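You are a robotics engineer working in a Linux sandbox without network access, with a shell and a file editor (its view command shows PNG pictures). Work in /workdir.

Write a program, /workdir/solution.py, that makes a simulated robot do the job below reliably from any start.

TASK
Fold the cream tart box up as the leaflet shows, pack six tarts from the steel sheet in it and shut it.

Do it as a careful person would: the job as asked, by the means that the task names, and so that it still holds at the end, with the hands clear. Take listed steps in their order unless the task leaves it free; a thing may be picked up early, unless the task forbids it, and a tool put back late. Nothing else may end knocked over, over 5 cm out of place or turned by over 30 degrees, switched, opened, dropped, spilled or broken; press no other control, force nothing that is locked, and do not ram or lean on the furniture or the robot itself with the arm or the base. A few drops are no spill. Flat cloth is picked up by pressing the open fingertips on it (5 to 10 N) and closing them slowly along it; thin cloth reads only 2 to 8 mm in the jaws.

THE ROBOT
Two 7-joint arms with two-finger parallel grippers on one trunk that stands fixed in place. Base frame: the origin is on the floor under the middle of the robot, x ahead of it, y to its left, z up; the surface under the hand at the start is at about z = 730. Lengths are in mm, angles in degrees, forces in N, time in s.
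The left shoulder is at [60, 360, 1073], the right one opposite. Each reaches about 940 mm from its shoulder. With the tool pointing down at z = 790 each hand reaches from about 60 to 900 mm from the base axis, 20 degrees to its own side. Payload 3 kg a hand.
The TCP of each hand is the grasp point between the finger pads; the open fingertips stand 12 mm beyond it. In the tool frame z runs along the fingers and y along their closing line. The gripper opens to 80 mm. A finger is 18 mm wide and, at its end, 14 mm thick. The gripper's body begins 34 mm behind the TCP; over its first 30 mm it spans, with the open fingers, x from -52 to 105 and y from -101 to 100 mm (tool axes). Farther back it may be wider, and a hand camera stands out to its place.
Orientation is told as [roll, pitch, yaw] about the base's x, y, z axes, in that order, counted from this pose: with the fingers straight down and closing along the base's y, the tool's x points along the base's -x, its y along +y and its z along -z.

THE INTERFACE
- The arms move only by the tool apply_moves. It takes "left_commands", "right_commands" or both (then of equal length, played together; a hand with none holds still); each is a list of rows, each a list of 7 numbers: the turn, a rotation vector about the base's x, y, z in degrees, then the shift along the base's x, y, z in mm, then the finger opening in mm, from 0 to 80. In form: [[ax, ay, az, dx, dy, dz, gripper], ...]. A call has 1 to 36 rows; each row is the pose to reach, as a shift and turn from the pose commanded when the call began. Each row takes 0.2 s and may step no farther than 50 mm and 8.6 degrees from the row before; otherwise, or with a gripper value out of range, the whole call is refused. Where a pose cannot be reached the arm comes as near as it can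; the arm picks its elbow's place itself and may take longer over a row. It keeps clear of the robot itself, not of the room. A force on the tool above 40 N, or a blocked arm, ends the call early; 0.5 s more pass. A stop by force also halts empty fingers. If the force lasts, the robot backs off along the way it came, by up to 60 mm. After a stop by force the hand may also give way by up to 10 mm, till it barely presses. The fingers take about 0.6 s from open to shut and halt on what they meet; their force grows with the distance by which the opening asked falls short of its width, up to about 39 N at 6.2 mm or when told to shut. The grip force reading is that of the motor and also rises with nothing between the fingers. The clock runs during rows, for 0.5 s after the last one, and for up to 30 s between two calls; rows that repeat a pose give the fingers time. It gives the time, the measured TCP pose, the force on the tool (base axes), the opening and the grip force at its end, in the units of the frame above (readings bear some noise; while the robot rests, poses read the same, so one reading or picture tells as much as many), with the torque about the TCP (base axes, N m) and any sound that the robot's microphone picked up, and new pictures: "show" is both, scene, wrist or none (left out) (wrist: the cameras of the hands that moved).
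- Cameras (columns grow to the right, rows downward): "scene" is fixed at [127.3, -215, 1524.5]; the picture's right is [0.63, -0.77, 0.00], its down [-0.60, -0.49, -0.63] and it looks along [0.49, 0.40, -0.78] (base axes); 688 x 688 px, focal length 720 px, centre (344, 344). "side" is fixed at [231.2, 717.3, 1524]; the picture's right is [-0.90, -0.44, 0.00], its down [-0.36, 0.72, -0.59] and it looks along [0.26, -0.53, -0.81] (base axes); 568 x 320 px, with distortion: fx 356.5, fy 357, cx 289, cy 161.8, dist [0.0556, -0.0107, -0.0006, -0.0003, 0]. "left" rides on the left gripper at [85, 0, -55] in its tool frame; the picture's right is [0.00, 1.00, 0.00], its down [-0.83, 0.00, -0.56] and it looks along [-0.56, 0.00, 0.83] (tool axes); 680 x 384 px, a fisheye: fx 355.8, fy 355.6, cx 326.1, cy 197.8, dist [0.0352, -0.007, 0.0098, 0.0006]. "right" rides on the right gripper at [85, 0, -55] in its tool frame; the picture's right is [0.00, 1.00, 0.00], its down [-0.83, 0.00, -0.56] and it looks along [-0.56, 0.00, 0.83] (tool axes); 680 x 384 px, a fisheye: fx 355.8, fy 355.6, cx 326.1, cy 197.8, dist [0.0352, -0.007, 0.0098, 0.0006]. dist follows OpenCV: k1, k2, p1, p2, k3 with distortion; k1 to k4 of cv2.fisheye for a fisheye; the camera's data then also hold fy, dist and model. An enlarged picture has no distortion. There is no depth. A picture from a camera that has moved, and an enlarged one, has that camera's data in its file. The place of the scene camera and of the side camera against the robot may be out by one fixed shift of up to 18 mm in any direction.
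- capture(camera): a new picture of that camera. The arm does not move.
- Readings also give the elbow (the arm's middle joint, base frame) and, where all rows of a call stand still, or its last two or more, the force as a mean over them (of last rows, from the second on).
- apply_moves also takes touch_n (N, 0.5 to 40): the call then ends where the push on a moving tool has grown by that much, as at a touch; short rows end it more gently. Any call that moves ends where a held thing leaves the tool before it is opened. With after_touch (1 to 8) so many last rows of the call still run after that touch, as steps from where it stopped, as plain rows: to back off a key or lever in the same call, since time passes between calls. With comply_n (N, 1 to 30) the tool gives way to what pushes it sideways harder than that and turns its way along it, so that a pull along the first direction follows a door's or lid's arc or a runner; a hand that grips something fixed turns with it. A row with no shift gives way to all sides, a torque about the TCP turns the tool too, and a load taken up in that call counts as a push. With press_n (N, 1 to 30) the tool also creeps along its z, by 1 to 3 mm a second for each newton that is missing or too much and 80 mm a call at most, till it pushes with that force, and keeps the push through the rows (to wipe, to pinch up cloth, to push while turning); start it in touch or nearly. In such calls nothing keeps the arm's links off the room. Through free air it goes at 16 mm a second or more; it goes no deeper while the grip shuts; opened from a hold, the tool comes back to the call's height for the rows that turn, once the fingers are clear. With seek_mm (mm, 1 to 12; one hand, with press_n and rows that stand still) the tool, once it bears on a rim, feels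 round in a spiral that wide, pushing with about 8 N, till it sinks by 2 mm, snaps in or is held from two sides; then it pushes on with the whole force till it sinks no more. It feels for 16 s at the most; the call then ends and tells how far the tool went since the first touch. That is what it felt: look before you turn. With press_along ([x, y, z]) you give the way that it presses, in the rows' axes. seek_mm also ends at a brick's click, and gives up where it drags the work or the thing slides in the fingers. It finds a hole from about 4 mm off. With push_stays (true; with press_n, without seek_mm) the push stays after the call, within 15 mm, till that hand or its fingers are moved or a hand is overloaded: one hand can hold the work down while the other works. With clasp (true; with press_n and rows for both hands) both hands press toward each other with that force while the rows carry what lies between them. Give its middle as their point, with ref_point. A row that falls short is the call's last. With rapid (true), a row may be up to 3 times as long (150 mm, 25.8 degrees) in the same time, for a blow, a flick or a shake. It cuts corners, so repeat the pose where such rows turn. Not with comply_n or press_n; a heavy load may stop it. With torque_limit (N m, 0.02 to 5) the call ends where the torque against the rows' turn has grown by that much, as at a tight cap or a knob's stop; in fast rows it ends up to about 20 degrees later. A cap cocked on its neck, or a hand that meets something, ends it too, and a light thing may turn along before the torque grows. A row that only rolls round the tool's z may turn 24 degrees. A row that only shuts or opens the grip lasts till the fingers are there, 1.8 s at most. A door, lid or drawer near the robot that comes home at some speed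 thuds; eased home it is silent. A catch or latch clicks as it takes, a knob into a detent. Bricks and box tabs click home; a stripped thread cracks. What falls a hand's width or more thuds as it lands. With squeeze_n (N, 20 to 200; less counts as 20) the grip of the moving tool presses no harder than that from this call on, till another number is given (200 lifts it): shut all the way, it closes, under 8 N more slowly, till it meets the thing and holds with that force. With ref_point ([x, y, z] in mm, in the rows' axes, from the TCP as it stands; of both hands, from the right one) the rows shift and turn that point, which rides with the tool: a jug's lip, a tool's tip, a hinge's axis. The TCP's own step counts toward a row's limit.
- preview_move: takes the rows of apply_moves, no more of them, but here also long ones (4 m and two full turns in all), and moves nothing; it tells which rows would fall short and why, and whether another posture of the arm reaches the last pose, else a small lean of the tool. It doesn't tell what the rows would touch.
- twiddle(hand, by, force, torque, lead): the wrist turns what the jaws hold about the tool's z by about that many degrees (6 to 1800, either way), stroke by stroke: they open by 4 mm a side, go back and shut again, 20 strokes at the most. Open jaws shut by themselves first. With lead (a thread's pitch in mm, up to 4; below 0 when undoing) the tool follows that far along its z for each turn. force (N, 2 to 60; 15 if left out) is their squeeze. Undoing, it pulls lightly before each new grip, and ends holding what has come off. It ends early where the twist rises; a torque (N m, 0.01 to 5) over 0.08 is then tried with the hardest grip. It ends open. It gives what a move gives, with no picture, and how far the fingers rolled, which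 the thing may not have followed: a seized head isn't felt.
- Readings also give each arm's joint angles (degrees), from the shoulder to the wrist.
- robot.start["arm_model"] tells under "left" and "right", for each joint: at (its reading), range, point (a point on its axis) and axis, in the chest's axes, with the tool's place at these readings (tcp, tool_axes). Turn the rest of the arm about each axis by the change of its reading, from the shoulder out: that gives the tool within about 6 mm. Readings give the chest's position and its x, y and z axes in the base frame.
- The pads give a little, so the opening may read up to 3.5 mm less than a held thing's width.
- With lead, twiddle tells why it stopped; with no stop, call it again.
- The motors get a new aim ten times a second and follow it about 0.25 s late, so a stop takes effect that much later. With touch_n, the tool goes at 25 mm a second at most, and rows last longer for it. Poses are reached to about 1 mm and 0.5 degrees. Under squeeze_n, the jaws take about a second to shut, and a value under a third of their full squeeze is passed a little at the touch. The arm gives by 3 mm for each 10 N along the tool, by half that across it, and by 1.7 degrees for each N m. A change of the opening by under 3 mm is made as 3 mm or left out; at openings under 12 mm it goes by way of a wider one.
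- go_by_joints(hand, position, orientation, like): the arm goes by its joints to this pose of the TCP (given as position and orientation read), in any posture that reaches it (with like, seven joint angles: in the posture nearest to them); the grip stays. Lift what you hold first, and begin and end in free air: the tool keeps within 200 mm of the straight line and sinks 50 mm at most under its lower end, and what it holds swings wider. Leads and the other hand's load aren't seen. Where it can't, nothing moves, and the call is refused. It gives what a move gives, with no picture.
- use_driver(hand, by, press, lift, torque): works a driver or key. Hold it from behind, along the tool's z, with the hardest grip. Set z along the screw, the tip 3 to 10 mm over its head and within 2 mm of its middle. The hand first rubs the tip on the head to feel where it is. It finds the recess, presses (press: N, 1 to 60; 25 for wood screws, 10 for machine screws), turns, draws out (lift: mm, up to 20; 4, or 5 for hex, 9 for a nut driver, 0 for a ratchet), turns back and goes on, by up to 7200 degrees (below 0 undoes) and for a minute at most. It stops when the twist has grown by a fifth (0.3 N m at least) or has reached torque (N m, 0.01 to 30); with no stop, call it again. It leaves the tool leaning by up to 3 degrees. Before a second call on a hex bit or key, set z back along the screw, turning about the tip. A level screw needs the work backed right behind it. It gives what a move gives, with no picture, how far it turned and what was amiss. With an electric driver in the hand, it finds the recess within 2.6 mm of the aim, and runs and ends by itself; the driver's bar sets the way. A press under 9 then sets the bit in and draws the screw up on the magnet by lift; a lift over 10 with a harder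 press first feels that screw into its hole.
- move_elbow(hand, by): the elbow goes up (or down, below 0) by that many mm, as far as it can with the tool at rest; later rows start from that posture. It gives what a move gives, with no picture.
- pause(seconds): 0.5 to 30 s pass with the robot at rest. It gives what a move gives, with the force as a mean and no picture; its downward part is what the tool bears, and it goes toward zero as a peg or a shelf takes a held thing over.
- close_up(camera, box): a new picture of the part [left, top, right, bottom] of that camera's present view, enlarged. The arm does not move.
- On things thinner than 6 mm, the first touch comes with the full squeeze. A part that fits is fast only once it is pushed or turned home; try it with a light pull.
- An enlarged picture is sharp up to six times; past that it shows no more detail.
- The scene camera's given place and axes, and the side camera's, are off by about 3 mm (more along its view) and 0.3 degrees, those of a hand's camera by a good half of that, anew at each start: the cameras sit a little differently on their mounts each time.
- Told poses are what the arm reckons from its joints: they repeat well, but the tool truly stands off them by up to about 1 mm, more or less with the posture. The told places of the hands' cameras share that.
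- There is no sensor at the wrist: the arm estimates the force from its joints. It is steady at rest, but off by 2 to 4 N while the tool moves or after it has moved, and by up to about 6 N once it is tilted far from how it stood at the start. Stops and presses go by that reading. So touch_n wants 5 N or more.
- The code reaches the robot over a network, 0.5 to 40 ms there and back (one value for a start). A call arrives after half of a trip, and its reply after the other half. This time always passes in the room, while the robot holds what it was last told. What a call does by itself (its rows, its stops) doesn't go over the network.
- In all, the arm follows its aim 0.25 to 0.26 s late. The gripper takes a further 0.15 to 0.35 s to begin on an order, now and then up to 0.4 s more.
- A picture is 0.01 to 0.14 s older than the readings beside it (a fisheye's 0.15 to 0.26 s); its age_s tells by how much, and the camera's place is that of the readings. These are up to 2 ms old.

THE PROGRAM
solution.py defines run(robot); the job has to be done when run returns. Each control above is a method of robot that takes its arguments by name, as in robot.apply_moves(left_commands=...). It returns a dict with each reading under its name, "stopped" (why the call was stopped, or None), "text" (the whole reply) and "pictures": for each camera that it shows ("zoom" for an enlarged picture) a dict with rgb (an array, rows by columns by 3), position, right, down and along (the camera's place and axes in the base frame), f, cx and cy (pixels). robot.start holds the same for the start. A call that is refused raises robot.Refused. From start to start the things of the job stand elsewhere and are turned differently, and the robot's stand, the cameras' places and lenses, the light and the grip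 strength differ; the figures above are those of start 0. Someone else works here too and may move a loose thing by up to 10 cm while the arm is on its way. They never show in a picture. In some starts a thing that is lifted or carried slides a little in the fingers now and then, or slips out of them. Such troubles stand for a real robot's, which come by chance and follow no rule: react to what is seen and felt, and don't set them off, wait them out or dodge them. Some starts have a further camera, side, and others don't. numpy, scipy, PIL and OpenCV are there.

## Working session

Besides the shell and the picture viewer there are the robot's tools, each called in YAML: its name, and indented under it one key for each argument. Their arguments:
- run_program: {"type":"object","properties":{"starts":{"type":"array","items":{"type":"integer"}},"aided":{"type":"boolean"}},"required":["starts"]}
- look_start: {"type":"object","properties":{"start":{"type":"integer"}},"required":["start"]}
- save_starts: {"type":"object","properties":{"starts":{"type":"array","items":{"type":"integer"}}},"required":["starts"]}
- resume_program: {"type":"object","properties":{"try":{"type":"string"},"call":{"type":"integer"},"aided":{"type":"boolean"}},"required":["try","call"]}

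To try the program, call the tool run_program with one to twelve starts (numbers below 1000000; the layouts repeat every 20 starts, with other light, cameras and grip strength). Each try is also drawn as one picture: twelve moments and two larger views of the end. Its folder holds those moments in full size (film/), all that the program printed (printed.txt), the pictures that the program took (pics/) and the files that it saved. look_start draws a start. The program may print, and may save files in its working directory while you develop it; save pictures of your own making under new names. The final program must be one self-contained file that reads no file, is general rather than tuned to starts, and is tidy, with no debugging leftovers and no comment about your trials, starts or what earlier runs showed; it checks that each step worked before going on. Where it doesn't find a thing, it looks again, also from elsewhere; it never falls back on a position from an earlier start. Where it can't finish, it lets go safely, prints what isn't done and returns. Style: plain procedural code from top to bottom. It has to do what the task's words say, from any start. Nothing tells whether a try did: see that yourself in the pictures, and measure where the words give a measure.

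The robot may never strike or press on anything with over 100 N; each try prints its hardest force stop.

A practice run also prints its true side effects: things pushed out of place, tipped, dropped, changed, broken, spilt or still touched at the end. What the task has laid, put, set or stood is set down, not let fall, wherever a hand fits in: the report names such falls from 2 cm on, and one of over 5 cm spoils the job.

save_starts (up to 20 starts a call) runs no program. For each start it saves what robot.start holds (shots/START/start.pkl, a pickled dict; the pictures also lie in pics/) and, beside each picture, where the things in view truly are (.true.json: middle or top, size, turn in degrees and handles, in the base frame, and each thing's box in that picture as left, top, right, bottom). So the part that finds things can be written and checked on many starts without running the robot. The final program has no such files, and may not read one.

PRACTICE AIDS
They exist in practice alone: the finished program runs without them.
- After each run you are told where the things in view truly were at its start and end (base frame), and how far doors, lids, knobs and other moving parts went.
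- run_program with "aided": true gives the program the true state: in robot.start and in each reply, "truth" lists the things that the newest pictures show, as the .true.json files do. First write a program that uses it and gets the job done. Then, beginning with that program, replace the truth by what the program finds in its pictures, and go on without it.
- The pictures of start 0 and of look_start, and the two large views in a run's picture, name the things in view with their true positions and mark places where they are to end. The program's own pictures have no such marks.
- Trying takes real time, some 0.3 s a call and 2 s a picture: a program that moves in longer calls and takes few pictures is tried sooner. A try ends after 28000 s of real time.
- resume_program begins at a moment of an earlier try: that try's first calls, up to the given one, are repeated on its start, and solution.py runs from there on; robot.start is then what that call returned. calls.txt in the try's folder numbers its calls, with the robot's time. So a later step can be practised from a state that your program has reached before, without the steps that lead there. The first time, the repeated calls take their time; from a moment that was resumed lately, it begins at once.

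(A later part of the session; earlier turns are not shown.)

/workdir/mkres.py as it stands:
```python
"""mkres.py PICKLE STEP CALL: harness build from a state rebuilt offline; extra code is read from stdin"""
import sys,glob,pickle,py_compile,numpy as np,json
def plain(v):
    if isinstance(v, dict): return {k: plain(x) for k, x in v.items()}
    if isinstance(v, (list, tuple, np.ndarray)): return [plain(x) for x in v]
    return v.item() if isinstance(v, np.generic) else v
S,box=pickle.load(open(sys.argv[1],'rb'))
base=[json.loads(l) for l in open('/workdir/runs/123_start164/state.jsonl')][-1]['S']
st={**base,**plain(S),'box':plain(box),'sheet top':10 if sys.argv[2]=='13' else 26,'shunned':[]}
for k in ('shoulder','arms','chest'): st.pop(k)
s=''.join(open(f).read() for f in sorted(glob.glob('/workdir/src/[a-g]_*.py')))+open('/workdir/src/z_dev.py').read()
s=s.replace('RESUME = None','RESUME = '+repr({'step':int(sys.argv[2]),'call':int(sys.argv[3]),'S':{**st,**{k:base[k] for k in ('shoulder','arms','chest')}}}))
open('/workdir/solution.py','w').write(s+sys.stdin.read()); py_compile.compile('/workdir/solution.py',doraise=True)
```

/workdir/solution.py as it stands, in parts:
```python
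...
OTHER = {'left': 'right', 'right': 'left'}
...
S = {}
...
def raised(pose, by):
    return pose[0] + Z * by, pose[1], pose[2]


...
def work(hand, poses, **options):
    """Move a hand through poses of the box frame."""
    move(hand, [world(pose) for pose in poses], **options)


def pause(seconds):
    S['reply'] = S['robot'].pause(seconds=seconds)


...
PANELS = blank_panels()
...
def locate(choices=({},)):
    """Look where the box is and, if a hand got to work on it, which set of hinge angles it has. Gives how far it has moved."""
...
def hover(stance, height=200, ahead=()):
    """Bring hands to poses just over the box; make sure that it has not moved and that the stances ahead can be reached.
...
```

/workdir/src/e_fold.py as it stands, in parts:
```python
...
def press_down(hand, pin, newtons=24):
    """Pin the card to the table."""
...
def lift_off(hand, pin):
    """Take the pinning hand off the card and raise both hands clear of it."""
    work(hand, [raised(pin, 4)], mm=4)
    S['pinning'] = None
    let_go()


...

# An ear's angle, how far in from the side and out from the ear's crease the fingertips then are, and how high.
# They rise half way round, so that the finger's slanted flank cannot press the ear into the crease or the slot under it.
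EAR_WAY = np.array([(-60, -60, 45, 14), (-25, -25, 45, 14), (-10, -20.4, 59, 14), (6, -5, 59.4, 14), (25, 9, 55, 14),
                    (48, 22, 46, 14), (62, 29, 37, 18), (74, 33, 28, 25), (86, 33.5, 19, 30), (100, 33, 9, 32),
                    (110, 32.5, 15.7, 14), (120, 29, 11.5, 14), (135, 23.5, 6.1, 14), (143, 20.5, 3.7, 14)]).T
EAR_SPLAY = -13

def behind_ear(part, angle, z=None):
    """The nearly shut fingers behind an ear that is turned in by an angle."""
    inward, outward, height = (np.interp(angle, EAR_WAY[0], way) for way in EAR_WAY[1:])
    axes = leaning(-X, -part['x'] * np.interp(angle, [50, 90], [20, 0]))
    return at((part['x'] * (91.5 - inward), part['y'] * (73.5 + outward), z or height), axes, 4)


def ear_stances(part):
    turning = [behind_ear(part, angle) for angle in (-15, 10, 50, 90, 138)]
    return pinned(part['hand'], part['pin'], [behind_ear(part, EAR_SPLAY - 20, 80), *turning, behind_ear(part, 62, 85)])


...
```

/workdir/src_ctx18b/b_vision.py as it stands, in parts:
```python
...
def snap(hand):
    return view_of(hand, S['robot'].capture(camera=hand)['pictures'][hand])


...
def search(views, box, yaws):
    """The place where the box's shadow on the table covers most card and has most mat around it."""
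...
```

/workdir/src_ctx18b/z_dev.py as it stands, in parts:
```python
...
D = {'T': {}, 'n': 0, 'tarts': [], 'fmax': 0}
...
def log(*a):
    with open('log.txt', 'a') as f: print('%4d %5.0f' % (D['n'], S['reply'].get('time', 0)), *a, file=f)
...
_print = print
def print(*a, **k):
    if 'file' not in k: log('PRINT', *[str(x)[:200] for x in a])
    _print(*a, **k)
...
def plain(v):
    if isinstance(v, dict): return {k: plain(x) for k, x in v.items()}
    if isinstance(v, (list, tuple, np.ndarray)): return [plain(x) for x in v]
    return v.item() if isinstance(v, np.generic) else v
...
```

resume_program:
  try: "134_start1039"
  call: 196
  aided: true

```text
start 1039: the program ran to its end; ended at 454 s after 21 calls; force stops 0; side effects: none; picture: runs/139_start1039/film.png
truly, at the start (base frame, mm): cream tart box middle [542.0, 249.0, 731.0], turned 26.0 degrees; tart middle [640.0, -107.0, 744.0], turned 172.0 degrees; cream tart box inside top [542.0, 251.0, 733.0], turned 26.0 degrees; tart middle [559.0, -43.0, 744.0], turned 97.0 degrees; tart middle [713.0, -98.0, 744.0], turned -138.0 degrees; tart middle [631.0, -34.0, 744.0], turned 147.0 degrees; tart middle [703.0, -25.0, 744.0], turned -163.0 degrees; tart middle [568.0, -117.0, 744.0], turned 122.0 degrees; cream tart box right side middle [645.0, 299.0, 731.0], turned to 0.0 degrees (shut 90.0, open 0.0); cream tart box right back ear middle [602.0, 388.0, 731.0], turned to 0.0 degrees (shut 90.0, open 0.0); cream tart box back wall middle [499.0, 338.0, 731.0], turned to -0.0 degrees (shut 90.0, open 0.0); cream tart box right front ear middle [689.0, 208.0, 731.0], turned to -0.0 degrees (shut 90.0, open 0.0); cream tart box front wall middle [586.0, 160.0, 731.0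], turned to -0.0 degrees (shut 90.0, open 0.0); cream tart box right lid wing middle [550.0, 471.0, 731.0], turned to 0.0 degrees (shut 90.0, open 0.0); cream tart box wall top middle [597.0, 137.0, 731.0], turned to -0.0 degrees (shut 90.0, open 0.0); cream tart box lid middle [458.0, 423.0, 731.0], turned to -0.0 degrees (shut 90.0, open 0.0)
truly, at the end (base frame, mm): cream tart box middle [469.0, 197.0, 732.0], turned 11.0 degrees; tart middle [640.0, -107.0, 744.0], turned 172.0 degrees; cream tart box inside top [469.0, 198.0, 733.0], turned 11.0 degrees; tart middle [559.0, -43.0, 744.0], turned 97.0 degrees; tart middle [713.0, -98.0, 744.0], turned -138.0 degrees; tart middle [631.0, -34.0, 744.0], turned 147.0 degrees; tart middle [703.0, -25.0, 744.0], turned -163.0 degrees; tart middle [568.0, -117.0, 744.0], turned 122.0 degrees; cream tart box left front ear middle [417.0, 109.0, 758.0], turned to 84.2 degrees (shut 90.0, open 0.0); cream tart box left side middle [376.0, 179.0, 754.0], turned to 80.8 degrees (shut 90.0, open 0.0); cream tart box right front ear middle [548.0, 129.0, 756.0], turned to 74.8 degrees (shut 90.0, open 0.0); cream tart box lid middle [433.0, 387.0, 732.0], turned to 0.0 degrees (shut 90.0, open 0.0); cream tart box front wall middle [487.0, 99.0, 732.0], turned to 0.1 degrees (shut 90.0, open 0.0); cream tart box wall top middle [492.0, 74.0, 732.0], turned to 0.1 degrees (shut 90.0, open 0.0); cream tart box right back ear middle [522.0, 281.0, 756.0], turned to 89.3 degrees (shut 90.0, open 0.0); cream tart box left back ear middle [387.0, 257.0, 758.0], turned to 87.6 degrees (shut 90.0, open 0.0)
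truly, parts that move: cream tart box right side turns from 90 (shut) to 0 (open) degrees: 0 at the start, 0 to 92.3 on the way, 92.3 at the end; cream tart box right back ear turns from 90 (shut) to 0 (open) degrees: 0 at the start, 0 to 89.3 on the way, 89.3 at the end; cream tart box back wall turns from 90 (shut) to 0 (open) degrees: -0 at the start, -0.1 to -0 on the way, -0 at the end; cream tart box right front ear turns from 90 (shut) to 0 (open) degrees: -0 at the start, -8.5 to 127.5 on the way, 74.8 at the end; cream tart box front wall turns from 90 (shut) to 0 (open) degrees: -0 at the start, -0 to 0.1 on the way, 0.1 at the end; cream tart box right lid wing turns from 90 (shut) to 0 (open) degrees: 0 at the start, 0 to 0.2 on the way, 0.2 at the end; cream tart box wall top turns from 90 (shut) to 0 (open) degrees: -0 at the start, -0 to 0.1 on the way, 0.1 at the end; cream tart box lid turns from 90 (shut) to 0 (open) degrees: -0 at the start, -0 to 0.1 on the way, 0 at the end
The box is folded, packed and shut.
```

```bash
cd /workdir; cp old/solution_run134.py solution.py; d=runs/139_start1039; grep -v ' fit ' $d/log.txt | cut -c1-260 | head -50
```

```text
 196   418 STEP 6 left front ear
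 207   434  tr ('l', [66.1, 170.6, 3.2], [-0.0, -0.0, 15.0]) ('r', [69.8, -76.0, 25.3], [-7.0, -4.0, 21.0]) TRUE (470 197 11 t0) rfe=84 rs=81 lbe=89 lfe=126 ls=92
 209   442  tr ('l', [66.1, 170.6, 3.2], [-1.0, -0.0, 15.0]) ('r', [70.2, -75.8, 25.2], [-5.0, -2.0, 19.0]) TRUE (470 197 11 t0) rfe=84 rs=81 lbe=89 lfe=128 ls=92
 213   448  tr ('l', [63.6, 170.3, 90.6], [-0.0, -2.0, 1.0]) ('r', [62.9, -110.6, 90.2], [-0.0, 0.0, 0.0]) TRUE (469 197 11 t0) rfe=84 rs=81 lbe=89 lfe=75 ls=92
 217   454   located moved 8.0 (469.0 196.5 10.7) ls=86 rs=79 lbe=86 rbe=86 lfe=86 rfe=86 | TRUE (469 197 11 t0) rfe=84 rs=81 lbe=89 lfe=75 ls=92 rbe=88
 217   454 STEP 7 front wall
 217   454 PRINT The box is folded, packed and shut.
```

```bash
cd /workdir; python3 - <<'E'
p='src/e_fold.py'; s=open(p).read()
a=s.index("# An ear's angle, how far in"); b=s.index("EAR_SPLAY = -13")
s=s[:a]+'''# An ear's angle, how far in from the side and out from the ear's crease the fingertips then are, and how high.
# Half way round they rise a little and draw toward the side, which lifts the ear over the crease and the slot under it.
EAR_WAY = np.array([(-60, -60, 45, 14), (-25, -25, 45, 14), (-10, -20.4, 59, 14), (6, -5, 59.4, 13), (25, 10, 55, 11),
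                    (48, 26, 47, 10), (62, 33, 41, 10), (74, 33.5, 34, 11.3), (86, 33, 26.5, 12.6), (105, 31.5, 17.8, 14),
                    (120, 29, 11.5, 14), (135, 23.5, 6.1, 14), (143, 20.5, 3.7, 14)]).T
'''+s[b:]
open(p,'w').write(s)
E
python3 mkres.py /tmp/s1039.pkl 6 196 < /tmp/x2.txt
```

```text
(no output)
```

resume_program:
  try: "134_start1039"
  call: 196
  aided: true

```text
start 1039: the program ran to its end; ended at 454 s after 21 calls; force stops 0; side effects: none; picture: runs/140_start1039/film.png
truly, at the start (base frame, mm): cream tart box middle [542.0, 249.0, 731.0], turned 26.0 degrees; tart middle [640.0, -107.0, 744.0], turned 172.0 degrees; cream tart box inside top [542.0, 251.0, 733.0], turned 26.0 degrees; tart middle [559.0, -43.0, 744.0], turned 97.0 degrees; tart middle [713.0, -98.0, 744.0], turned -138.0 degrees; tart middle [631.0, -34.0, 744.0], turned 147.0 degrees; tart middle [703.0, -25.0, 744.0], turned -163.0 degrees; tart middle [568.0, -117.0, 744.0], turned 122.0 degrees; cream tart box right side middle [645.0, 299.0, 731.0], turned to 0.0 degrees (shut 90.0, open 0.0); cream tart box right back ear middle [602.0, 388.0, 731.0], turned to 0.0 degrees (shut 90.0, open 0.0); cream tart box back wall middle [499.0, 338.0, 731.0], turned to -0.0 degrees (shut 90.0, open 0.0); cream tart box right front ear middle [689.0, 208.0, 731.0], turned to -0.0 degrees (shut 90.0, open 0.0); cream tart box front wall middle [586.0, 160.0, 731.0], turned to -0.0 degrees (shut 90.0, open 0.0); cream tart box right lid wing middle [550.0, 471.0, 731.0], turned to 0.0 degrees (shut 90.0, open 0.0); cream tart box wall top middle [597.0, 137.0, 731.0], turned to -0.0 degrees (shut 90.0, open 0.0); cream tart box lid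 middle [458.0, 423.0, 731.0], turned to -0.0 degrees (shut 90.0, open 0.0)
truly, at the end (base frame, mm): cream tart box middle [463.0, 197.0, 732.0], turned 9.0 degrees; tart middle [640.0, -107.0, 744.0], turned 172.0 degrees; cream tart box inside top [463.0, 199.0, 733.0], turned 9.0 degrees; tart middle [559.0, -43.0, 744.0], turned 97.0 degrees; tart middle [713.0, -98.0, 744.0], turned -138.0 degrees; tart middle [631.0, -34.0, 744.0], turned 147.0 degrees; tart middle [703.0, -25.0, 744.0], turned -163.0 degrees; tart middle [568.0, -117.0, 744.0], turned 122.0 degrees; cream tart box left front ear middle [409.0, 112.0, 758.0], turned to 84.2 degrees (shut 90.0, open 0.0); cream tart box right front ear middle [542.0, 132.0, 759.0], turned to 81.6 degrees (shut 90.0, open 0.0); cream tart box left side middle [369.0, 182.0, 754.0], turned to 80.8 degrees (shut 90.0, open 0.0); cream tart box lid middle [433.0, 388.0, 731.0], turned to 0.0 degrees (shut 90.0, open 0.0); cream tart box front wall middle [479.0, 99.0, 732.0], turned to -0.0 degrees (shut 90.0, open 0.0); cream tart box wall top middle [483.0, 74.0, 732.0], turned to 0.1 degrees (shut 90.0, open 0.0); cream tart box right back ear middle [521.0, 281.0, 758.0], turned to 89.3 degrees (shut 90.0, open 0.0); cream tart box lid flap middle [418.0, 477.0, 732.0], turned to 0.2 degrees (shut 90.0, open 0.0)
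truly, parts that move: cream tart box right side turns from 90 (shut) to 0 (open) degrees: 0 at the start, 0 to 85.8 on the way, 80.2 at the end; cream tart box right back ear turns from 90 (shut) to 0 (open) degrees: 0 at the start, 0 to 89.3 on the way, 89.3 at the end; cream tart box back wall turns from 90 (shut) to 0 (open) degrees: -0 at the start, -0.1 to -0 on the way, -0 at the end; cream tart box right front ear turns from 90 (shut) to 0 (open) degrees: -0 at the start, -8.5 to 140.3 on the way, 81.6 at the end; cream tart box front wall turns from 90 (shut) to 0 (open) degrees: -0 at the start, -0 to -0 on the way, -0 at the end; cream tart box right lid wing turns from 90 (shut) to 0 (open) degrees: 0 at the start, 0 to 0.2 on the way, 0.2 at the end; cream tart box wall top turns from 90 (shut) to 0 (open) degrees: -0 at the start, -0 to 0.2 on the way, 0.1 at the end; cream tart box lid turns from 90 (shut) to 0 (open) degrees: -0 at the start, -0 to 0.1 on the way, 0 at the end
The box is folded, packed and shut.
```

```bash
cd /workdir; d=runs/140_start1039; grep -v ' fit ' $d/log.txt | cut -c1-260 | head -50; sed "s/    S\['robot'\].capture(camera=hand)/    S['robot'].capture(camera=hand); S['robot'].capture(camera='scene')/" /tmp/x1.txt > /tmp/x3.txt;  python3 mkres.py /tmp/s1039.pkl 6 196 < /tmp/x3.txt
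```

```text
 196   418 STEP 6 left front ear
 207   434  tr ('l', [64.6, 170.3, 3.3], [-6.0, 1.0, 18.0]) ('r', [69.2, -79.0, 14.3], [1.0, -1.0, 2.0]) TRUE (463 198 9 t0) rfe=84 rs=81 lbe=89 lfe=140 ls=81
 209   442  tr ('l', [64.7, 170.3, 3.3], [-7.0, 1.0, 17.0]) ('r', [69.4, -79.3, 14.3], [1.0, -1.0, 2.0]) TRUE (463 198 9 t0) rfe=84 rs=81 lbe=89 lfe=140 ls=80
 213   448  tr ('l', [63.7, 170.3, 90.1], [-1.0, -1.0, 0.0]) ('r', [58.9, -114.7, 89.9], [1.0, 1.0, -1.0]) TRUE (463 197 9 t0) rfe=84 rs=81 lbe=89 lfe=82 ls=80
 217   454   located moved 0.6 (463.2 197.7 9.1) ls=80 rs=79 lbe=86 rbe=86 lfe=86 rfe=86 | TRUE (463 197 9 t0) rfe=84 rs=81 lbe=89 lfe=82 ls=80
 217   454 STEP 7 front wall
 217   454 PRINT The box is folded, packed and shut.
```

resume_program:
  try: "134_start1039"
  call: 196
  aided: true

```text
start 1039: the program ran to its end; ended at 451 s after 44 calls; force stops 0; side effects: none; picture: runs/141_start1039/film.png
truly, at the start (base frame, mm): cream tart box middle [542.0, 249.0, 731.0], turned 26.0 degrees; tart middle [640.0, -107.0, 744.0], turned 172.0 degrees; cream tart box inside top [542.0, 251.0, 733.0], turned 26.0 degrees; tart middle [559.0, -43.0, 744.0], turned 97.0 degrees; tart middle [713.0, -98.0, 744.0], turned -138.0 degrees; tart middle [631.0, -34.0, 744.0], turned 147.0 degrees; tart middle [703.0, -25.0, 744.0], turned -163.0 degrees; tart middle [568.0, -117.0, 744.0], turned 122.0 degrees; cream tart box right side middle [645.0, 299.0, 731.0], turned to 0.0 degrees (shut 90.0, open 0.0); cream tart box right back ear middle [602.0, 388.0, 731.0], turned to 0.0 degrees (shut 90.0, open 0.0); cream tart box back wall middle [499.0, 338.0, 731.0], turned to -0.0 degrees (shut 90.0, open 0.0); cream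 tart box right front ear middle [689.0, 208.0, 731.0], turned to -0.0 degrees (shut 90.0, open 0.0); cream tart box front wall middle [586.0, 160.0, 731.0], turned to -0.0 degrees (shut 90.0, open 0.0); cream tart box right lid wing middle [550.0, 471.0, 731.0], turned to 0.0 degrees (shut 90.0, open 0.0); cream tart box wall top middle [597.0, 137.0, 731.0], turned to -0.0 degrees (shut 90.0, open 0.0); cream tart box lid middle [458.0, 423.0, 731.0], turned to -0.0 degrees (shut 90.0, open 0.0)
truly, at the end (base frame, mm): cream tart box middle [463.0, 198.0, 732.0], turned 9.0 degrees; tart middle [640.0, -107.0, 744.0], turned 172.0 degrees; cream tart box inside top [463.0, 199.0, 733.0], turned 9.0 degrees; tart middle [559.0, -43.0, 744.0], turned 97.0 degrees; tart middle [713.0, -98.0, 744.0], turned -138.0 degrees; tart middle [631.0, -34.0, 744.0], turned 147.0 degrees; tart middle [703.0, -25.0, 744.0], turned -163.0 degrees; tart middle [568.0, -117.0, 744.0], turned 122.0 degrees; cream tart box left front ear middle [408.0, 112.0, 758.0], turned to 84.2 degrees (shut 90.0, open 0.0); cream tart box right front ear middle [542.0, 127.0, 757.0], turned to 70.6 degrees (shut 90.0, open 0.0); cream tart box left side middle [369.0, 183.0, 754.0], turned to 80.8 degrees (shut 90.0, open 0.0); cream tart box lid middle [433.0, 389.0, 731.0], turned to 0.0 degrees (shut 90.0, open 0.0); cream tart box front wall middle [478.0, 100.0, 731.0], turned to 0.0 degrees (shut 90.0, open 0.0); cream tart box wall top middle [482.0, 74.0, 732.0], turned to 0.1 degrees (shut 90.0, open 0.0); cream tart box right back ear middle [519.0, 281.0, 756.0], turned to 89.3 degrees (shut 90.0, open 0.0); cream tart box right side middle [555.0, 212.0, 754.0], turned to 84.4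 degrees (shut 90.0, open 0.0)
truly, parts that move: cream tart box right side turns from 90 (shut) to 0 (open) degrees: 0 at the start, 0 to 90.3 on the way, 84.4 at the end; cream tart box right back ear turns from 90 (shut) to 0 (open) degrees: 0 at the start, 0 to 89.3 on the way, 89.3 at the end; cream tart box back wall turns from 90 (shut) to 0 (open) degrees: -0 at the start, -0.1 to -0 on the way, -0 at the end; cream tart box right front ear turns from 90 (shut) to 0 (open) degrees: -0 at the start, -8.5 to 138.2 on the way, 70.6 at the end; cream tart box front wall turns from 90 (shut) to 0 (open) degrees: -0 at the start, -0 to -0 on the way, 0 at the end; cream tart box right lid wing turns from 90 (shut) to 0 (open) degrees: 0 at the start, 0 to 0.2 on the way, 0.2 at the end; cream tart box wall top turns from 90 (shut) to 0 (open) degrees: -0 at the start, -0 to 0.1 on the way, 0.1 at the end; cream tart box lid turns from 90 (shut) to 0 (open) degrees: -0 at the start, -0 to 0.1 on the way, 0 at the end
The box is folded, packed and shut.
```

```bash
cd /workdir; cp old/solution_run134.py solution.py; d=runs/141_start1039; grep -v ' fit ' $d/log.txt | cut -c1-260 | head -50
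```

```text
 196   418 STEP 6 left front ear
 207   429  tr ('l', [64.0, 169.6, 3.1], [-6.0, 1.0, 18.0]) ('r', [126.3, -118.1, 14.2], [1.0, 1.0, 1.0]) TRUE (463 197 9 t0) rfe=84 rs=81 lbe=89 lfe=-8 ls=86
 210   432  tr ('l', [64.1, 169.6, 3.1], [-6.0, 1.0, 18.0]) ('r', [60.3, -116.0, 10.8], [1.0, -0.0, 1.0]) TRUE (463 197 9 t0) rfe=84 rs=81 lbe=89 lfe=62 ls=86
 213   433  tr ('l', [64.4, 169.6, 3.1], [-5.0, 1.0, 18.0]) ('r', [58.5, -110.2, 11.3], [1.0, -2.0, 0.0]) TRUE (463 198 9 t0) rfe=84 rs=81 lbe=89 lfe=72 ls=86
 216   434  tr ('l', [64.5, 169.6, 3.1], [-5.0, 1.0, 17.0]) ('r', [58.4, -104.4, 12.0], [1.0, -1.0, 1.0]) TRUE (463 198 9 t0) rfe=84 rs=81 lbe=89 lfe=82 ls=86
 219   435  tr ('l', [64.5, 169.7, 3.1], [-5.0, 1.0, 17.0]) ('r', [58.7, -98.3, 13.0], [1.0, -2.0, 2.0]) TRUE (463 198 9 t0) rfe=84 rs=81 lbe=89 lfe=92 ls=86
 222   436  tr ('l', [64.5, 169.7, 3.1], [-5.0, 1.0, 17.0]) ('r', [59.5, -94.3, 13.4], [0.0, -2.0, 2.0]) TRUE (463 198 9 t0) rfe=84 rs=81 lbe=89 lfe=104 ls=86
 225   437  tr ('l', [64.6, 169.7, 3.1], [-5.0, 1.0, 17.0]) ('r', [61.4, -90.0, 13.7], [-1.0, -2.0, 1.0]) TRUE (463 198 9 t0) rfe=84 rs=81 lbe=89 lfe=116 ls=90
 228   438  tr ('l', [64.6, 169.7, 3.1], [-5.0, 1.0, 17.0]) ('r', [63.0, -85.1, 13.9], [0.0, -3.0, 0.0]) TRUE (463 198 9 t0) rfe=84 rs=81 lbe=89 lfe=129 ls=90
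 231   439  tr ('l', [64.6, 169.7, 3.1], [-5.0, 1.0, 18.0]) ('r', [65.9, -81.7, 12.9], [1.0, -3.0, 1.0]) TRUE (463 198 9 t0) rfe=84 rs=81 lbe=89 lfe=138 ls=86
 236   445  tr ('l', [63.6, 169.8, 90.0], [1.0, -1.0, 0.0]) ('r', [59.1, -114.4, 89.7], [-1.0, 1.0, -0.0]) TRUE (463 198 9 t0) rfe=84 rs=81 lbe=89 lfe=71 ls=86
 240   451   located moved 1.1 (462.9 197.8 9.0) ls=84 rs=79 lbe=86 rbe=86 lfe=86 rfe=86 | TRUE (463 198 9 t0) rfe=84 rs=81 lbe=89 lfe=71 ls=84
 240   451 STEP 7 front wall
 240   451 PRINT The box is folded, packed and shut.
```

```bash
cd /workdir; python3 - <<'E'
import glob,re
rows=[]
for f in sorted(glob.glob('/workdir/runs/1[0-2]?_*/log.txt')):
    L=open(f).read().splitlines()
    i=[k for k,l in enumerate(L) if 'STEP 7' in l]; j=[k for k,l in enumerate(L) if 'STEP 8' in l]
    if not i or i[0]<3: continue
    pre=[l for l in L[:i[0]] if 'located' in l and 'TRUE' in l]
    if not pre: continue
    T=dict(re.findall(r'(\w+)=(-?\d+)',pre[-1].split('TRUE')[1]))
    seg=L[i[0]:j[0] if j else None]
    loc=[re.search(r'fw=(\d+)',l.split('|')[0]) for l in seg if 'located' in l]
    print(f.split('/')[3],[T.get(k) for k in('ls','rs','lfe','rfe','lbe','rbe')],[m[1] if m else '-' for m in loc],bool(j))
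E
python3 - <<'E'
p='/workdir/src/e_fold.py'; s=open(p).read()
old=s[s.index("(105, 31.5, 17.8, 14)"):s.index("]).T\nEAR_SPLAY")]
s=s.replace(old,"(100, 32, 19.5, 14),\n                    (120, 32, 9.5, 13.5), (138, 27.5, 0, 13)")
open(p,'w').write(s)
E
python3 mkres.py /tmp/s1039.pkl 6 196 < /tmp/x2.txt
```

```text
100_start44 ['89', '79', '87', '84', '89', '85'] ['49', '48', '53', '89', '89'] True
100_start48 ['87', '84', '85', '83', '88', '88'] ['-', '89', '89'] True
100_start49 ['86', '86', '90', '84', '82', '86'] ['-', '89', '89'] True
100_start50 ['88', '86', '90', '84', '86', '86'] ['-', '89', '89'] True
100_start51 ['89', '85', '89', '84', '86', '86'] ['-', '49', '48', '50', '89', '89'] True
100_start52 ['87', '85', '87', '85', '88', '88'] ['89', '89'] True
100_start54 ['79', '79', '69', '83', '87', '88'] ['-', '45', '45', '44', '46', '53', '56'] False
100_start56 ['89', '85', '88', '84', '86', '90'] ['36', '36', '36', '36', '37', '36'] False
100_start57 ['88', '80', '86', '84', '87', '87'] ['89', '89'] True
100_start58 ['85', '85', '90', '83', '85', '85'] ['48', '48', '50', '51', '53', '51', '53'] False
105_start44 ['88', '84', '85', '84', '90', '87'] ['89', '89'] True
105_start48 ['87', '84', '88', '84', '87', '87'] ['89', '89'] True
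105_start54 ['92', '78', '68', '84', '87', '88'] ['89', '89'] True
105_start55 ['88', '85', '87', '83', '87', '88'] ['9', '89', '89'] True
105_start58 ['85', '85', '90', '83', '88', '87'] ['89', '89'] True
106_start41 ['85', '86', '85', '83', '87', '86'] ['-', '-', '-', '-', '89', '89'] True
106_start42 ['86', '85', '84', '84', '88', '85'] ['-', '-', '-', '-', '89', '89'] True
106_start43 ['88', '85', '88', '84', '90', '90'] ['-', '-', '-', '-', '89', '89'] True
106_start45 ['85', '85', '87', '83', '90', '89'] ['-', '-', '52', '50', '54', '51', '52', '50', '51', '51', '51', '51'] False
106_start46 ['85', '79', '86', '83', '87', '90'] ['89', '89', '89', '89'] True
106_start47 ['88', '85', '88', '83', '86', '86'] ['89', '89'] True
106_start49 ['88', '85', '87', '85', '83', '87'] ['-', '-', '89', '89'] True
106_start50 ['84', '85', '87', '84', '88', '87'] ['50', '50', '89', '89'] True
106_start51 ['84', '86', '88', '85', '88', '88'] ['49', '49', '49', '48', '48', '48', '48', '47'] False
106_start56 ['88', '80', '87', '83', '88', '90'] ['89', '89'] True
116_start47 ['88', '88', '88', '85', '85', '86'] ['89', '89'] True
116_start56 ['89', '79', '80', '85', '88', '91'] ['89', '89'] True
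120_start43 ['87', '79', '86', '83', '90', '88'] ['-', '89', '89'] True
120_start44 ['89', '87', '87', '83', '88', '87'] ['89', '89'] True
120_start45 ['87', '86', '87', '83', '88', '90'] ['89', '89'] True
120_start48 ['88', '81', '89', '83', '90', '88'] ['89', '89'] True
120_start51 ['86', '89', '90', '86', '86', '86'] ['89', '89'] True
120_start52 ['88', '88', '91', '84', '87', '91'] ['52', '89', '89'] True
120_start53 ['87', '88', '89', '83', '89', '88'] ['39', '89', '89'] True
120_start57 ['88', '80', '88', '84', '89', '89'] ['38', '89', '89'] True
121_start140 ['87', '79', '88', '83', '86', '87'] ['89', '89'] True
121_start141 ['87', '80', '90', '83', '86', '86'] ['89', '89'] True
121_start142 ['87', '89', '89', '85', '89', '88'] ['89', '89'] True
121_start146 ['88', '80', '90', '83', '89', '90'] ['89', '89'] True
121_start147 ['87', '88', '89', '85', '84', '90'] ['89', '89'] True
121_start150 ['87', '81', '90', '83', '90', '89'] ['89', '89'] True
121_start154 ['87', '79', '85', '84', '88', '87'] ['52', '52', '89', '89'] True
121_start155 ['88', '88', '89', '86', '88', '89'] ['89', '89'] True
121_start156 ['87', '80', '86', '84', '88', '91'] ['89', '89'] True
121_start158 ['87', '88', '87', '85', '87', '92'] ['89', '89'] True
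121_start159 ['90', '80', '88', '84', '88', '91'] ['52', '51', '89', '89'] True
122_start149 ['86', '90', '86', '84', '87', '89'] [] False
123_start160 ['87', '82', '85', '81', '86', '87'] ['89', '89'] True
123_start161 ['88', '88', '92', '84', '88', '91'] ['89', '89'] True
123_start162 ['88', '88', '88', '85', '87', '89'] ['89', '89'] True
123_start163 ['84', '88', '85', '85', '88', '85'] ['89', '89'] True
123_start164 ['89', '87', '80', '85', '89', '89'] ['89', '89'] True
123_start165 ['86', '87', '86', '83', '85', '91'] ['89', '89'] True
123_start168 ['88', '89', '90', '85', '89', '87'] ['89', '89'] True
123_start169 ['86', '86', '90', '83', '89', '89'] ['89', '89'] True
123_start171 ['87', '88', '90', '86', '86', '87'] ['51', '89', '89'] True
123_start172 ['87', '87', '88', '83', '86', '89'] ['89', '89'] True
123_start173 ['88', '88', '87', '83', '87', '92'] ['89', '89'] True
123_start177 ['86', '81', '88', '84', '89', '90'] ['89', '89'] True
```

resume_program:
  try: "134_start1039"
  call: 196
  aided: true

```text
start 1039: the program ran to its end; ended at 454 s after 21 calls; force stops 0; side effects: none; picture: runs/142_start1039/film.png
truly, at the start (base frame, mm): cream tart box middle [542.0, 249.0, 731.0], turned 26.0 degrees; tart middle [640.0, -107.0, 744.0], turned 172.0 degrees; cream tart box inside top [542.0, 251.0, 733.0], turned 26.0 degrees; tart middle [559.0, -43.0, 744.0], turned 97.0 degrees; tart middle [713.0, -98.0, 744.0], turned -138.0 degrees; tart middle [631.0, -34.0, 744.0], turned 147.0 degrees; tart middle [703.0, -25.0, 744.0], turned -163.0 degrees; tart middle [568.0, -117.0, 744.0], turned 122.0 degrees; cream tart box right side middle [645.0, 299.0, 731.0], turned to 0.0 degrees (shut 90.0, open 0.0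); cream tart box right back ear middle [602.0, 388.0, 731.0], turned to 0.0 degrees (shut 90.0, open 0.0); cream tart box back wall middle [499.0, 338.0, 731.0], turned to -0.0 degrees (shut 90.0, open 0.0); cream tart box right front ear middle [689.0, 208.0, 731.0], turned to -0.0 degrees (shut 90.0, open 0.0); cream tart box front wall middle [586.0, 160.0, 731.0], turned to -0.0 degrees (shut 90.0, open 0.0); cream tart box right lid wing middle [550.0, 471.0, 731.0], turned to 0.0 degrees (shut 90.0, open 0.0); cream tart box wall top middle [597.0, 137.0, 731.0], turned to -0.0 degrees (shut 90.0, open 0.0); cream tart box lid middle [458.0, 423.0, 731.0], turned to -0.0 degrees (shut 90.0, open 0.0)
truly, at the end (base frame, mm): cream tart box middle [462.0, 198.0, 732.0], turned 9.0 degrees; tart middle [640.0, -107.0, 744.0], turned 172.0 degrees; cream tart box inside top [462.0, 199.0, 733.0], turned 9.0 degrees; tart middle [559.0, -43.0, 744.0], turned 97.0 degrees; tart middle [713.0, -98.0, 744.0], turned -138.0 degrees; tart middle [631.0, -34.0, 744.0], turned 147.0 degrees; tart middle [703.0, -25.0, 744.0], turned -163.0 degrees; tart middle [568.0, -117.0, 744.0], turned 122.0 degrees; cream tart box left front ear middle [408.0, 112.0, 758.0], turned to 84.2 degrees (shut 90.0, open 0.0); cream tart box right front ear middle [538.0, 135.0, 756.0], turned to 89.4 degrees (shut 90.0, open 0.0); cream tart box left side middle [369.0, 183.0, 754.0], turned to 80.8 degrees (shut 90.0, open 0.0); cream tart box lid middle [433.0, 389.0, 731.0], turned to 0.0 degrees (shut 90.0, open 0.0); cream tart box front wall middle [478.0, 100.0, 732.0], turned to 0.0 degrees (shut 90.0, open 0.0); cream tart box wall top middle [482.0, 74.0, 732.0], turned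 to 0.1 degrees (shut 90.0, open 0.0); cream tart box right back ear middle [518.0, 281.0, 756.0], turned to 89.3 degrees (shut 90.0, open 0.0); cream tart box right side middle [554.0, 212.0, 754.0], turned to 86.0 degrees (shut 90.0, open 0.0)
truly, parts that move: cream tart box right side turns from 90 (shut) to 0 (open) degrees: 0 at the start, 0 to 92.2 on the way, 86 at the end; cream tart box right back ear turns from 90 (shut) to 0 (open) degrees: 0 at the start, 0 to 89.3 on the way, 89.3 at the end; cream tart box back wall turns from 90 (shut) to 0 (open) degrees: -0 at the start, -0.1 to -0 on the way, -0 at the end; cream tart box right front ear turns from 90 (shut) to 0 (open) degrees: -0 at the start, -8.5 to 150.9 on the way, 89.4 at the end; cream tart box front wall turns from 90 (shut) to 0 (open) degrees: -0 at the start, -0 to -0 on the way, 0 at the end; cream tart box right lid wing turns from 90 (shut) to 0 (open) degrees: 0 at the start, 0 to 0.1 on the way, 0.1 at the end; cream tart box wall top turns from 90 (shut) to 0 (open) degrees: -0 at the start, -0 to 0.1 on the way, 0.1 at the end; cream tart box lid turns from 90 (shut) to 0 (open) degrees: -0 at the start, -0 to 0.1 on the way, 0 at the end
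The box is folded, packed and shut.
```

```bash
cd /workdir; cp old/solution_run134.py solution.py; d=runs/142_start1039; grep -v ' fit ' $d/log.txt | cut -c1-260 | head -50
```

```text
 196   418 STEP 6 left front ear
 207   433  tr ('l', [64.6, 170.3, 3.3], [-3.0, 0.0, 18.0]) ('r', [64.5, -73.9, 14.4], [1.0, -2.0, 4.0]) TRUE (462 198 9 t0) rfe=84 rs=81 lbe=89 lfe=151 ls=92
 209   442  tr ('l', [64.6, 170.4, 3.2], [-3.0, 1.0, 18.0]) ('r', [64.5, -73.9, 14.4], [1.0, -2.0, 4.0]) TRUE (462 198 9 t0) rfe=84 rs=81 lbe=89 lfe=151 ls=92
 213   448  tr ('l', [63.4, 170.0, 89.4], [-0.0, 1.0, -1.0]) ('r', [59.2, -114.4, 90.0], [1.0, 1.0, -0.0]) TRUE (462 198 9 t0) rfe=84 rs=81 lbe=89 lfe=89 ls=92
 217   454   located moved 1.7 (462.6 198.0 8.8) ls=86 rs=79 lbe=86 rbe=86 lfe=86 rfe=86 | TRUE (462 198 9 t0) rfe=84 rs=81 lbe=89 lfe=89 ls=86
 217   454 STEP 7 front wall
 217   454 PRINT The box is folded, packed and shut.
```

```bash
cd /workdir; sed -n '/^# An ear.s angle/,/^FRONT_PIN/p' src/e_fold.py; ./dev.py 7; cat >> solution.py <<'E'
def ear_view(part):
    S['robot'].capture(camera=part['hand']); n = D['n']
    locate([{part['name']: angle} for angle in (86, 40, 20, 0, EAR_SPLAY)])
    with open('ears.jsonl', 'a') as o:
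        _print(json.dumps(plain({'call': n, 'name': part['name'], 'box': S['box'], 'mount': S['mount'], 'true': D['T'][part['name']]['now'], 'side': D['T'][PANELS[part['name']][0]]['now']})), file=o)
_fold_ear = fold_ear
def fold_ear(part):
    hand, pinning, box = part['hand'], OTHER[part['hand']], S['box']
    if int(S['edge'] / 4 + S['leaflet'][0] / 4 + S['leaflet'][1] / 4) % 3 == 0 and box[part['name']] < 30:
        top = np.random.default_rng(D['n']).choice([70, 85, 100, 115])
        outside = min(box[part['name']], EAR_SPLAY) - 20 - 0.8 * max(0, 87 - box[PANELS[part['name']][0]])
        hover({hand: behind_ear(part, outside, 80), pinning: raised(part['pin'], 72)}, ahead=ear_stances(part))
        press_down(pinning, part['pin'], 16)
        work(hand, [behind_ear(part, outside)], mm=15)
        work(hand, [behind_ear(part, angle) for angle in np.r_[-25, -10:top:10, top]], mm=15)
        pause(8)
        work(hand, [behind_ear(part, angle) for angle in np.r_[top:62:-15, 62]] + [behind_ear(part, 62, 75)])
        lift_off(pinning, part['pin'])
        ear_view(part)
    _fold_ear(part)
    ear_view(part)
E
python3 -m py_compile solution.py
```

```text
# An ear's angle, how far in from the side and out from the ear's crease the fingertips then are, and how high.
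# Half way round they rise a little and draw toward the side, which lifts the ear over the crease and the slot under it.
EAR_WAY = np.array([(-60, -60, 45, 14), (-25, -25, 45, 14), (-10, -20.4, 59, 14), (6, -5, 59.4, 13), (25, 10, 55, 11),
                    (48, 26, 47, 10), (62, 33, 41, 10), (74, 33.5, 34, 11.3), (86, 33, 26.5, 12.6), (100, 32, 19.5, 14),
                    (120, 32, 9.5, 13.5), (138, 27.5, 0, 13)]).T
EAR_SPLAY = -13


def behind_ear(part, angle, z=None):
    """The nearly shut fingers behind an ear that is turned in by an angle."""
    inward, outward, height = (np.interp(angle, EAR_WAY[0], way) for way in EAR_WAY[1:])
    axes = leaning(-X, -part['x'] * np.interp(angle, [50, 90], [20, 0]))
    return at((part['x'] * (91.5 - inward), part['y'] * (73.5 + outward), z or height), axes, 4)


def ear_stances(part):
    turning = [behind_ear(part, angle) for angle in (-15, 10, 50, 90, 138)]
    return pinned(part['hand'], part['pin'], [behind_ear(part, EAR_SPLAY - 20, 80), *turning, behind_ear(part, 62, 85)])


def fold_ear(part):
    """Come down outside an ear, however far it is splayed and its side leans out, and sweep it well round."""
    hand, pinning, box = part['hand'], OTHER[part['hand']], S['box']
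    outside = min(box[part['name']], EAR_SPLAY) - 20 - 0.8 * max(0, 87 - box[PANELS[part['name']][0]])
    hover({hand: behind_ear(part, outside, 80), pinning: raised(part['pin'], 72)}, ahead=ear_stances(part))
    press_down(pinning, part['pin'], 16)
    work(hand, [behind_ear(part, outside)], mm=15)
    work(hand, [behind_ear(part, angle) for angle in np.r_[-25, -10:138:10, 138]], mm=15)
    pause(8)
    work(hand, [behind_ear(part, angle) for angle in np.r_[125:62:-15, 62]] + [behind_ear(part, 62, 75)])
    lift_off(pinning, part['pin'])


FRONT_PIN = pin_at(25, 106, Y, 20)
```

run_program:
  starts: [179,180,181,183,185,186,188,192,193,194,195,199]
  aided: true

```text
start 179: the program ran to its end; ended at 518 s after 279 calls; force stops 1, the hardest at 42 N; side effects: none; picture: runs/143_start179/film.png
truly, at the start (base frame, mm): cream tart box middle [542.0, 249.0, 731.0], turned 26.0 degrees; tart middle [640.0, -107.0, 744.0], turned 172.0 degrees; cream tart box inside top [542.0, 251.0, 733.0], turned 26.0 degrees; tart middle [559.0, -43.0, 744.0], turned 97.0 degrees; tart middle [713.0, -98.0, 744.0], turned -138.0 degrees; tart middle [631.0, -34.0, 744.0], turned 147.0 degrees; tart middle [703.0, -25.0, 744.0], turned -163.0 degrees; tart middle [568.0, -117.0, 744.0], turned 122.0 degrees; cream tart box left side middle [440.0, 199.0, 731.0], turned to 0.0 degrees (shut 90.0, open 0.0); cream tart box left front ear middle [485.0, 108.0, 731.0], turned to -0.0 degrees (shut 90.0, open 0.0); cream tart box front wall middle [586.0, 160.0, 731.0], turned to -0.0 degrees (shut 90.0, open 0.0); cream tart box wall top middle [597.0, 137.0, 731.0], turned to -0.0 degrees (shut 90.0, open 0.0); cream tart box inner wall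 middle [608.0, 114.0, 731.0], turned to 0.0 degrees (shut 90.0, open 0.0); cream tart box left back ear middle [397.0, 288.0, 731.0], turned to 0.0 degrees (shut 90.0, open 0.0); cream tart box back wall middle [499.0, 338.0, 731.0], turned to -0.0 degrees (shut 90.0, open 0.0); cream tart box right side middle [645.0, 299.0, 731.0], turned to 0.0 degrees (shut 90.0, open 0.0)
truly, at the end (base frame, mm): cream tart box middle [457.0, 204.0, 732.0], turned 9.0 degrees; tart middle [640.0, -107.0, 744.0], turned 172.0 degrees; cream tart box inside top [457.0, 205.0, 734.0], turned 9.0 degrees; tart middle [559.0, -43.0, 744.0], turned 97.0 degrees; tart middle [713.0, -98.0, 744.0], turned -138.0 degrees; tart middle [631.0, -34.0, 744.0], turned 147.0 degrees; tart middle [703.0, -25.0, 744.0], turned -163.0 degrees; tart middle [568.0, -117.0, 744.0], turned 122.0 degrees; cream tart box wall top middle [468.0, 131.0, 777.0], turned to 81.9 degrees (shut 90.0, open 0.0); cream tart box inner wall middle [468.0, 135.0, 755.0], turned to 97.1 degrees (shut 90.0, open 0.0); cream tart box left front ear middle [406.0, 121.0, 755.0], turned to 89.6 degrees (shut 90.0, open 0.0); cream tart box left side middle [366.0, 190.0, 755.0], turned to 88.9 degrees (shut 90.0, open 0.0); cream tart box front wall middle [469.0, 128.0, 754.0], turned to 89.4 degrees (shut 90.0, open 0.0); cream tart box left back ear middle [380.0, 268.0, 756.0], turned to 85.1 degrees (shut 90.0, open 0.0); cream tart box lid flap middle [415.0, 483.0, 732.0], turned to 0.8 degrees (shut 90.0, open 0.0); cream tart box lid middle [428.0, 395.0, 732.0], turned to 1.7 degrees (shut 90.0, open 0.0)
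truly, parts that move: cream tart box left side turns from 90 (shut) to 0 (open) degrees: 0 at the start, 0 to 146.6 on the way, 88.9 at the end; cream tart box left front ear turns from 90 (shut) to 0 (open) degrees: -0 at the start, -27.9 to 140.8 on the way, 89.6 at the end; cream tart box front wall turns from 90 (shut) to 0 (open) degrees: -0 at the start, -0 to 90.4 on the way, 89.4 at the end; cream tart box wall top turns from 90 (shut) to 0 (open) degrees: -0 at the start, -0.1 to 97.4 on the way, 81.9 at the end; cream tart box inner wall turns from 90 (shut) to 0 (open) degrees: 0 at the start, 0 to 104.5 on the way, 97.1 at the end; cream tart box left back ear turns from 90 (shut) to 0 (open) degrees: 0 at the start, -27.9 to 144.3 on the way, 85.1 at the end; cream tart box back wall turns from 90 (shut) to 0 (open) degrees: -0 at the start, -3.6 to 1 on the way, -1.7 at the end; cream tart box right side turns from 90 (shut) to 0 (open) degrees: 0 at the start, 0 to 144.7 on the way, 88.8 at the end
Trouble: stopped in row 15 (left hand): the force on the tool passed its limit at 42 N (the readings are from after the stop); the commanded pose is now the measured one
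The box is folded, packed and shut.

start 180: the program ran to its end; ended at 665 s after 357 calls; force stops 0; side effects: none; picture: runs/143_start180/film.png
truly, at the start (base frame, mm): cream tart box middle [540.0, 284.0, 731.0], turned -22.0 degrees; tart middle [479.0, 15.0, 744.0], turned 94.0 degrees; cream tart box inside top [540.0, 286.0, 733.0], turned -22.0 degrees; tart middle [557.0, -53.0, 744.0], turned 169.0 degrees; tart middle [484.0, -59.0, 744.0], turned 119.0 degrees; tart middle [630.0, -48.0, 744.0], turned -141.0 degrees; tart middle [624.0, 26.0, 744.0], turned -166.0 degrees; tart middle [552.0, 21.0, 744.0], turned 144.0 degrees; steel sheet middle [554.0, -16.0, 734.0], turned -86.0 degrees; cream tart box left side middle [434.0, 327.0, 731.0], turned to 0.0 degrees (shut 90.0, open 0.0); cream tart box left front ear middle [396.0, 233.0, 731.0], turned to -0.0 degrees (shut 90.0, open 0.0); cream tart box front wall middle [502.0, 192.0, 731.0], turned to -0.0 degrees (shut 90.0, open 0.0); basket middle [605.0, -275.0, 748.0], turned -90.0 degrees; cream tart box wall top middle [492.0, 168.0, 731.0], turned to -0.0 degrees (shut 90.0, open 0.0); cream tart box left back ear middle [472.0, 419.0, 731.0], turned to 0.0 degrees (shut 90.0, open 0.0); cream tart box inner wall middle [483.0, 145.0, 731.0], turned to 0.0 degrees (shut 90.0, open 0.0)
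truly, at the end (base frame, mm): cream tart box middle [444.0, 259.0, 732.0], turned -1.0 degrees; tart middle [479.0, 15.0, 744.0], turned 94.0 degrees; cream tart box inside top [444.0, 261.0, 733.0], turned -1.0 degrees; tart middle [557.0, -53.0, 744.0], turned 169.0 degrees; tart middle [484.0, -59.0, 744.0], turned 119.0 degrees; tart middle [630.0, -48.0, 744.0], turned -141.0 degrees; tart middle [624.0, 26.0, 744.0], turned -166.0 degrees; tart middle [552.0, 21.0, 744.0], turned 144.0 degrees; cream tart box wall top middle [442.0, 185.0, 777.0], turned to 85.5 degrees (shut 90.0, open 0.0); cream tart box inner wall middle [442.0, 189.0, 755.0], turned to 93.5 degrees (shut 90.0, open 0.0); cream tart box front wall middle [442.0, 182.0, 754.0], turned to 89.4 degrees (shut 90.0, open 0.0); cream tart box left front ear middle [379.0, 187.0, 754.0], turned to 89.6 degrees (shut 90.0, open 0.0); cream tart box right side middle [536.0, 257.0, 754.0], turned to 89.0 degrees (shut 90.0, open 0.0); cream tart box left side middle [352.0, 261.0, 754.0], turned to 89.0 degrees (shut 90.0, open 0.0); cream tart box lid middle [449.0, 452.0, 731.0], turned to -0.0 degrees (shut 90.0, open 0.0); cream tart box lid flap middle [451.0, 542.0, 732.0], turned to 0.1 degrees (shut 90.0, open 0.0)
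truly, parts that move: cream tart box left side turns from 90 (shut) to 0 (open) degrees: 0 at the start, -0.1 to 143.2 on the way, 89 at the end; cream tart box left front ear turns from 90 (shut) to 0 (open) degrees: -0 at the start, -20.1 to 144.5 on the way, 89.6 at the end; cream tart box front wall turns from 90 (shut) to 0 (open) degrees: -0 at the start, -0.1 to 90.6 on the way, 89.4 at the end; cream tart box wall top turns from 90 (shut) to 0 (open) degrees: -0 at the start, -0.1 to 97.4 on the way, 85.5 at the end; cream tart box left back ear turns from 90 (shut) to 0 (open) degrees: 0 at the start, -20.1 to 139.7 on the way, 80 at the end; cream tart box inner wall turns from 90 (shut) to 0 (open) degrees: 0 at the start, 0 to 110 on the way, 93.5 at the end; cream tart box left lid wing turns from 90 (shut) to 0 (open) degrees: 0 at the start, 0 to 0.2 on the way, 0.2 at the end; cream tart box back wall turns from 90 (shut) to 0 (open) degrees: -0 at the start, -11.4 to 0.9 on the way, 0 at the end
The box is folded, packed and shut.

start 181: the program ran to its end; ended at 618 s after 330 calls; force stops 2, the hardest at 40 N; side effects: none; picture: runs/143_start181/film.png
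truly, at the start (base frame, mm): cream tart box middle [488.0, 308.0, 731.0], turned 43.0 degrees; tart middle [587.0, 66.0, 744.0], turned -149.0 degrees; cream tart box inside top [487.0, 309.0, 733.0], turned 43.0 degrees; tart middle [451.0, 14.0, 744.0], turned 111.0 degrees; tart middle [477.0, -55.0, 744.0], turned 136.0 degrees; tart middle [545.0, -29.0, 744.0], turned -174.0 degrees; tart middle [519.0, 40.0, 744.0], turned 161.0 degrees; tart middle [613.0, -4.0, 744.0], turned -124.0 degrees; cream tart box right side middle [572.0, 385.0, 731.0], turned to 0.0 degrees (shut 90.0, open 0.0); leaflet middle [765.0, 373.0, 863.0], turned -91.0 degrees; cream tart box right back ear middle [505.0, 458.0, 731.0], turned to 0.0 degrees (shut 90.0, open 0.0); cream tart box right front ear middle [641.0, 310.0, 731.0], turned to -0.0 degrees (shut 90.0, open 0.0); cream tart box front wall middle [555.0, 235.0, 731.0], turned to -0.0 degrees (shut 90.0, open 0.0); cream tart box back wall middle [421.0, 381.0, 731.0], turned to -0.0 degrees (shut 90.0, open 0.0); cream tart box wall top middle [573.0, 216.0, 731.0], turned to -0.0 degrees (shut 90.0, open 0.0); cream tart box inner wall middle [590.0, 197.0, 731.0], turned to 0.0 degrees (shut 90.0, open 0.0)
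truly, at the end (base frame, mm): cream tart box middle [371.0, 274.0, 732.0], turned 7.0 degrees; tart middle [587.0, 66.0, 744.0], turned -149.0 degrees; cream tart box inside top [371.0, 275.0, 734.0], turned 7.0 degrees; tart middle [451.0, 14.0, 744.0], turned 111.0 degrees; tart middle [477.0, -55.0, 744.0], turned 136.0 degrees; tart middle [545.0, -29.0, 744.0], turned -174.0 degrees; tart middle [519.0, 40.0, 744.0], turned 161.0 degrees; tart middle [613.0, -4.0, 744.0], turned -124.0 degrees; cream tart box wall top middle [380.0, 200.0, 777.0], turned to 86.4 degrees (shut 90.0, open 0.0); cream tart box inner wall middle [379.0, 204.0, 755.0], turned to 92.6 degrees (shut 90.0, open 0.0); cream tart box front wall middle [380.0, 197.0, 754.0], turned to 89.4 degrees (shut 90.0, open 0.0); cream tart box right front ear middle [442.0, 208.0, 754.0], turned to 89.6 degrees (shut 90.0, open 0.0); cream tart box left front ear middle [317.0, 193.0, 754.0], turned to 89.6 degrees (shut 90.0, open 0.0); cream tart box right side middle [462.0, 284.0, 755.0], turned to 89.1 degrees (shut 90.0, open 0.0); cream tart box left side middle [280.0, 263.0, 755.0], turned to 89.7 degrees (shut 90.0, open 0.0); cream tart box lid middle [348.0, 466.0, 732.0], turned to 1.2 degrees (shut 90.0, open 0.0)
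truly, parts that move: cream tart box right side turns from 90 (shut) to 0 (open) degrees: 0 at the start, 0 to 146.3 on the way, 89.1 at the end; cream tart box right back ear turns from 90 (shut) to 0 (open) degrees: 0 at the start, -27.9 to 149.1 on the way, 88.2 at the end; cream tart box right front ear turns from 90 (shut) to 0 (open) degrees: -0 at the start, -27.9 to 154.8 on the way, 89.6 at the end; cream tart box front wall turns from 90 (shut) to 0 (open) degrees: -0 at the start, -0.1 to 90.6 on the way, 89.4 at the end; cream tart box back wall turns from 90 (shut) to 0 (open) degrees: -0 at the start, -3.2 to 1.6 on the way, -1.2 at the end; cream tart box wall top turns from 90 (shut) to 0 (open) degrees: -0 at the start, -0.1 to 97.4 on the way, 86.4 at the end; cream tart box inner wall turns from 90 (shut) to 0 (open) degrees: 0 at the start, 0 to 109.4 on the way, 92.6 at the end; cream tart box right lid wing turns from 90 (shut) to 0 (open) degrees: 0 at the start, 0 to 0.2 on the way, 0.2 at the end
Trouble: stopped in row 13 (left hand): the force on the tool passed its limit at 40 N (the readings are from after the stop); the commanded pose is now the measured one
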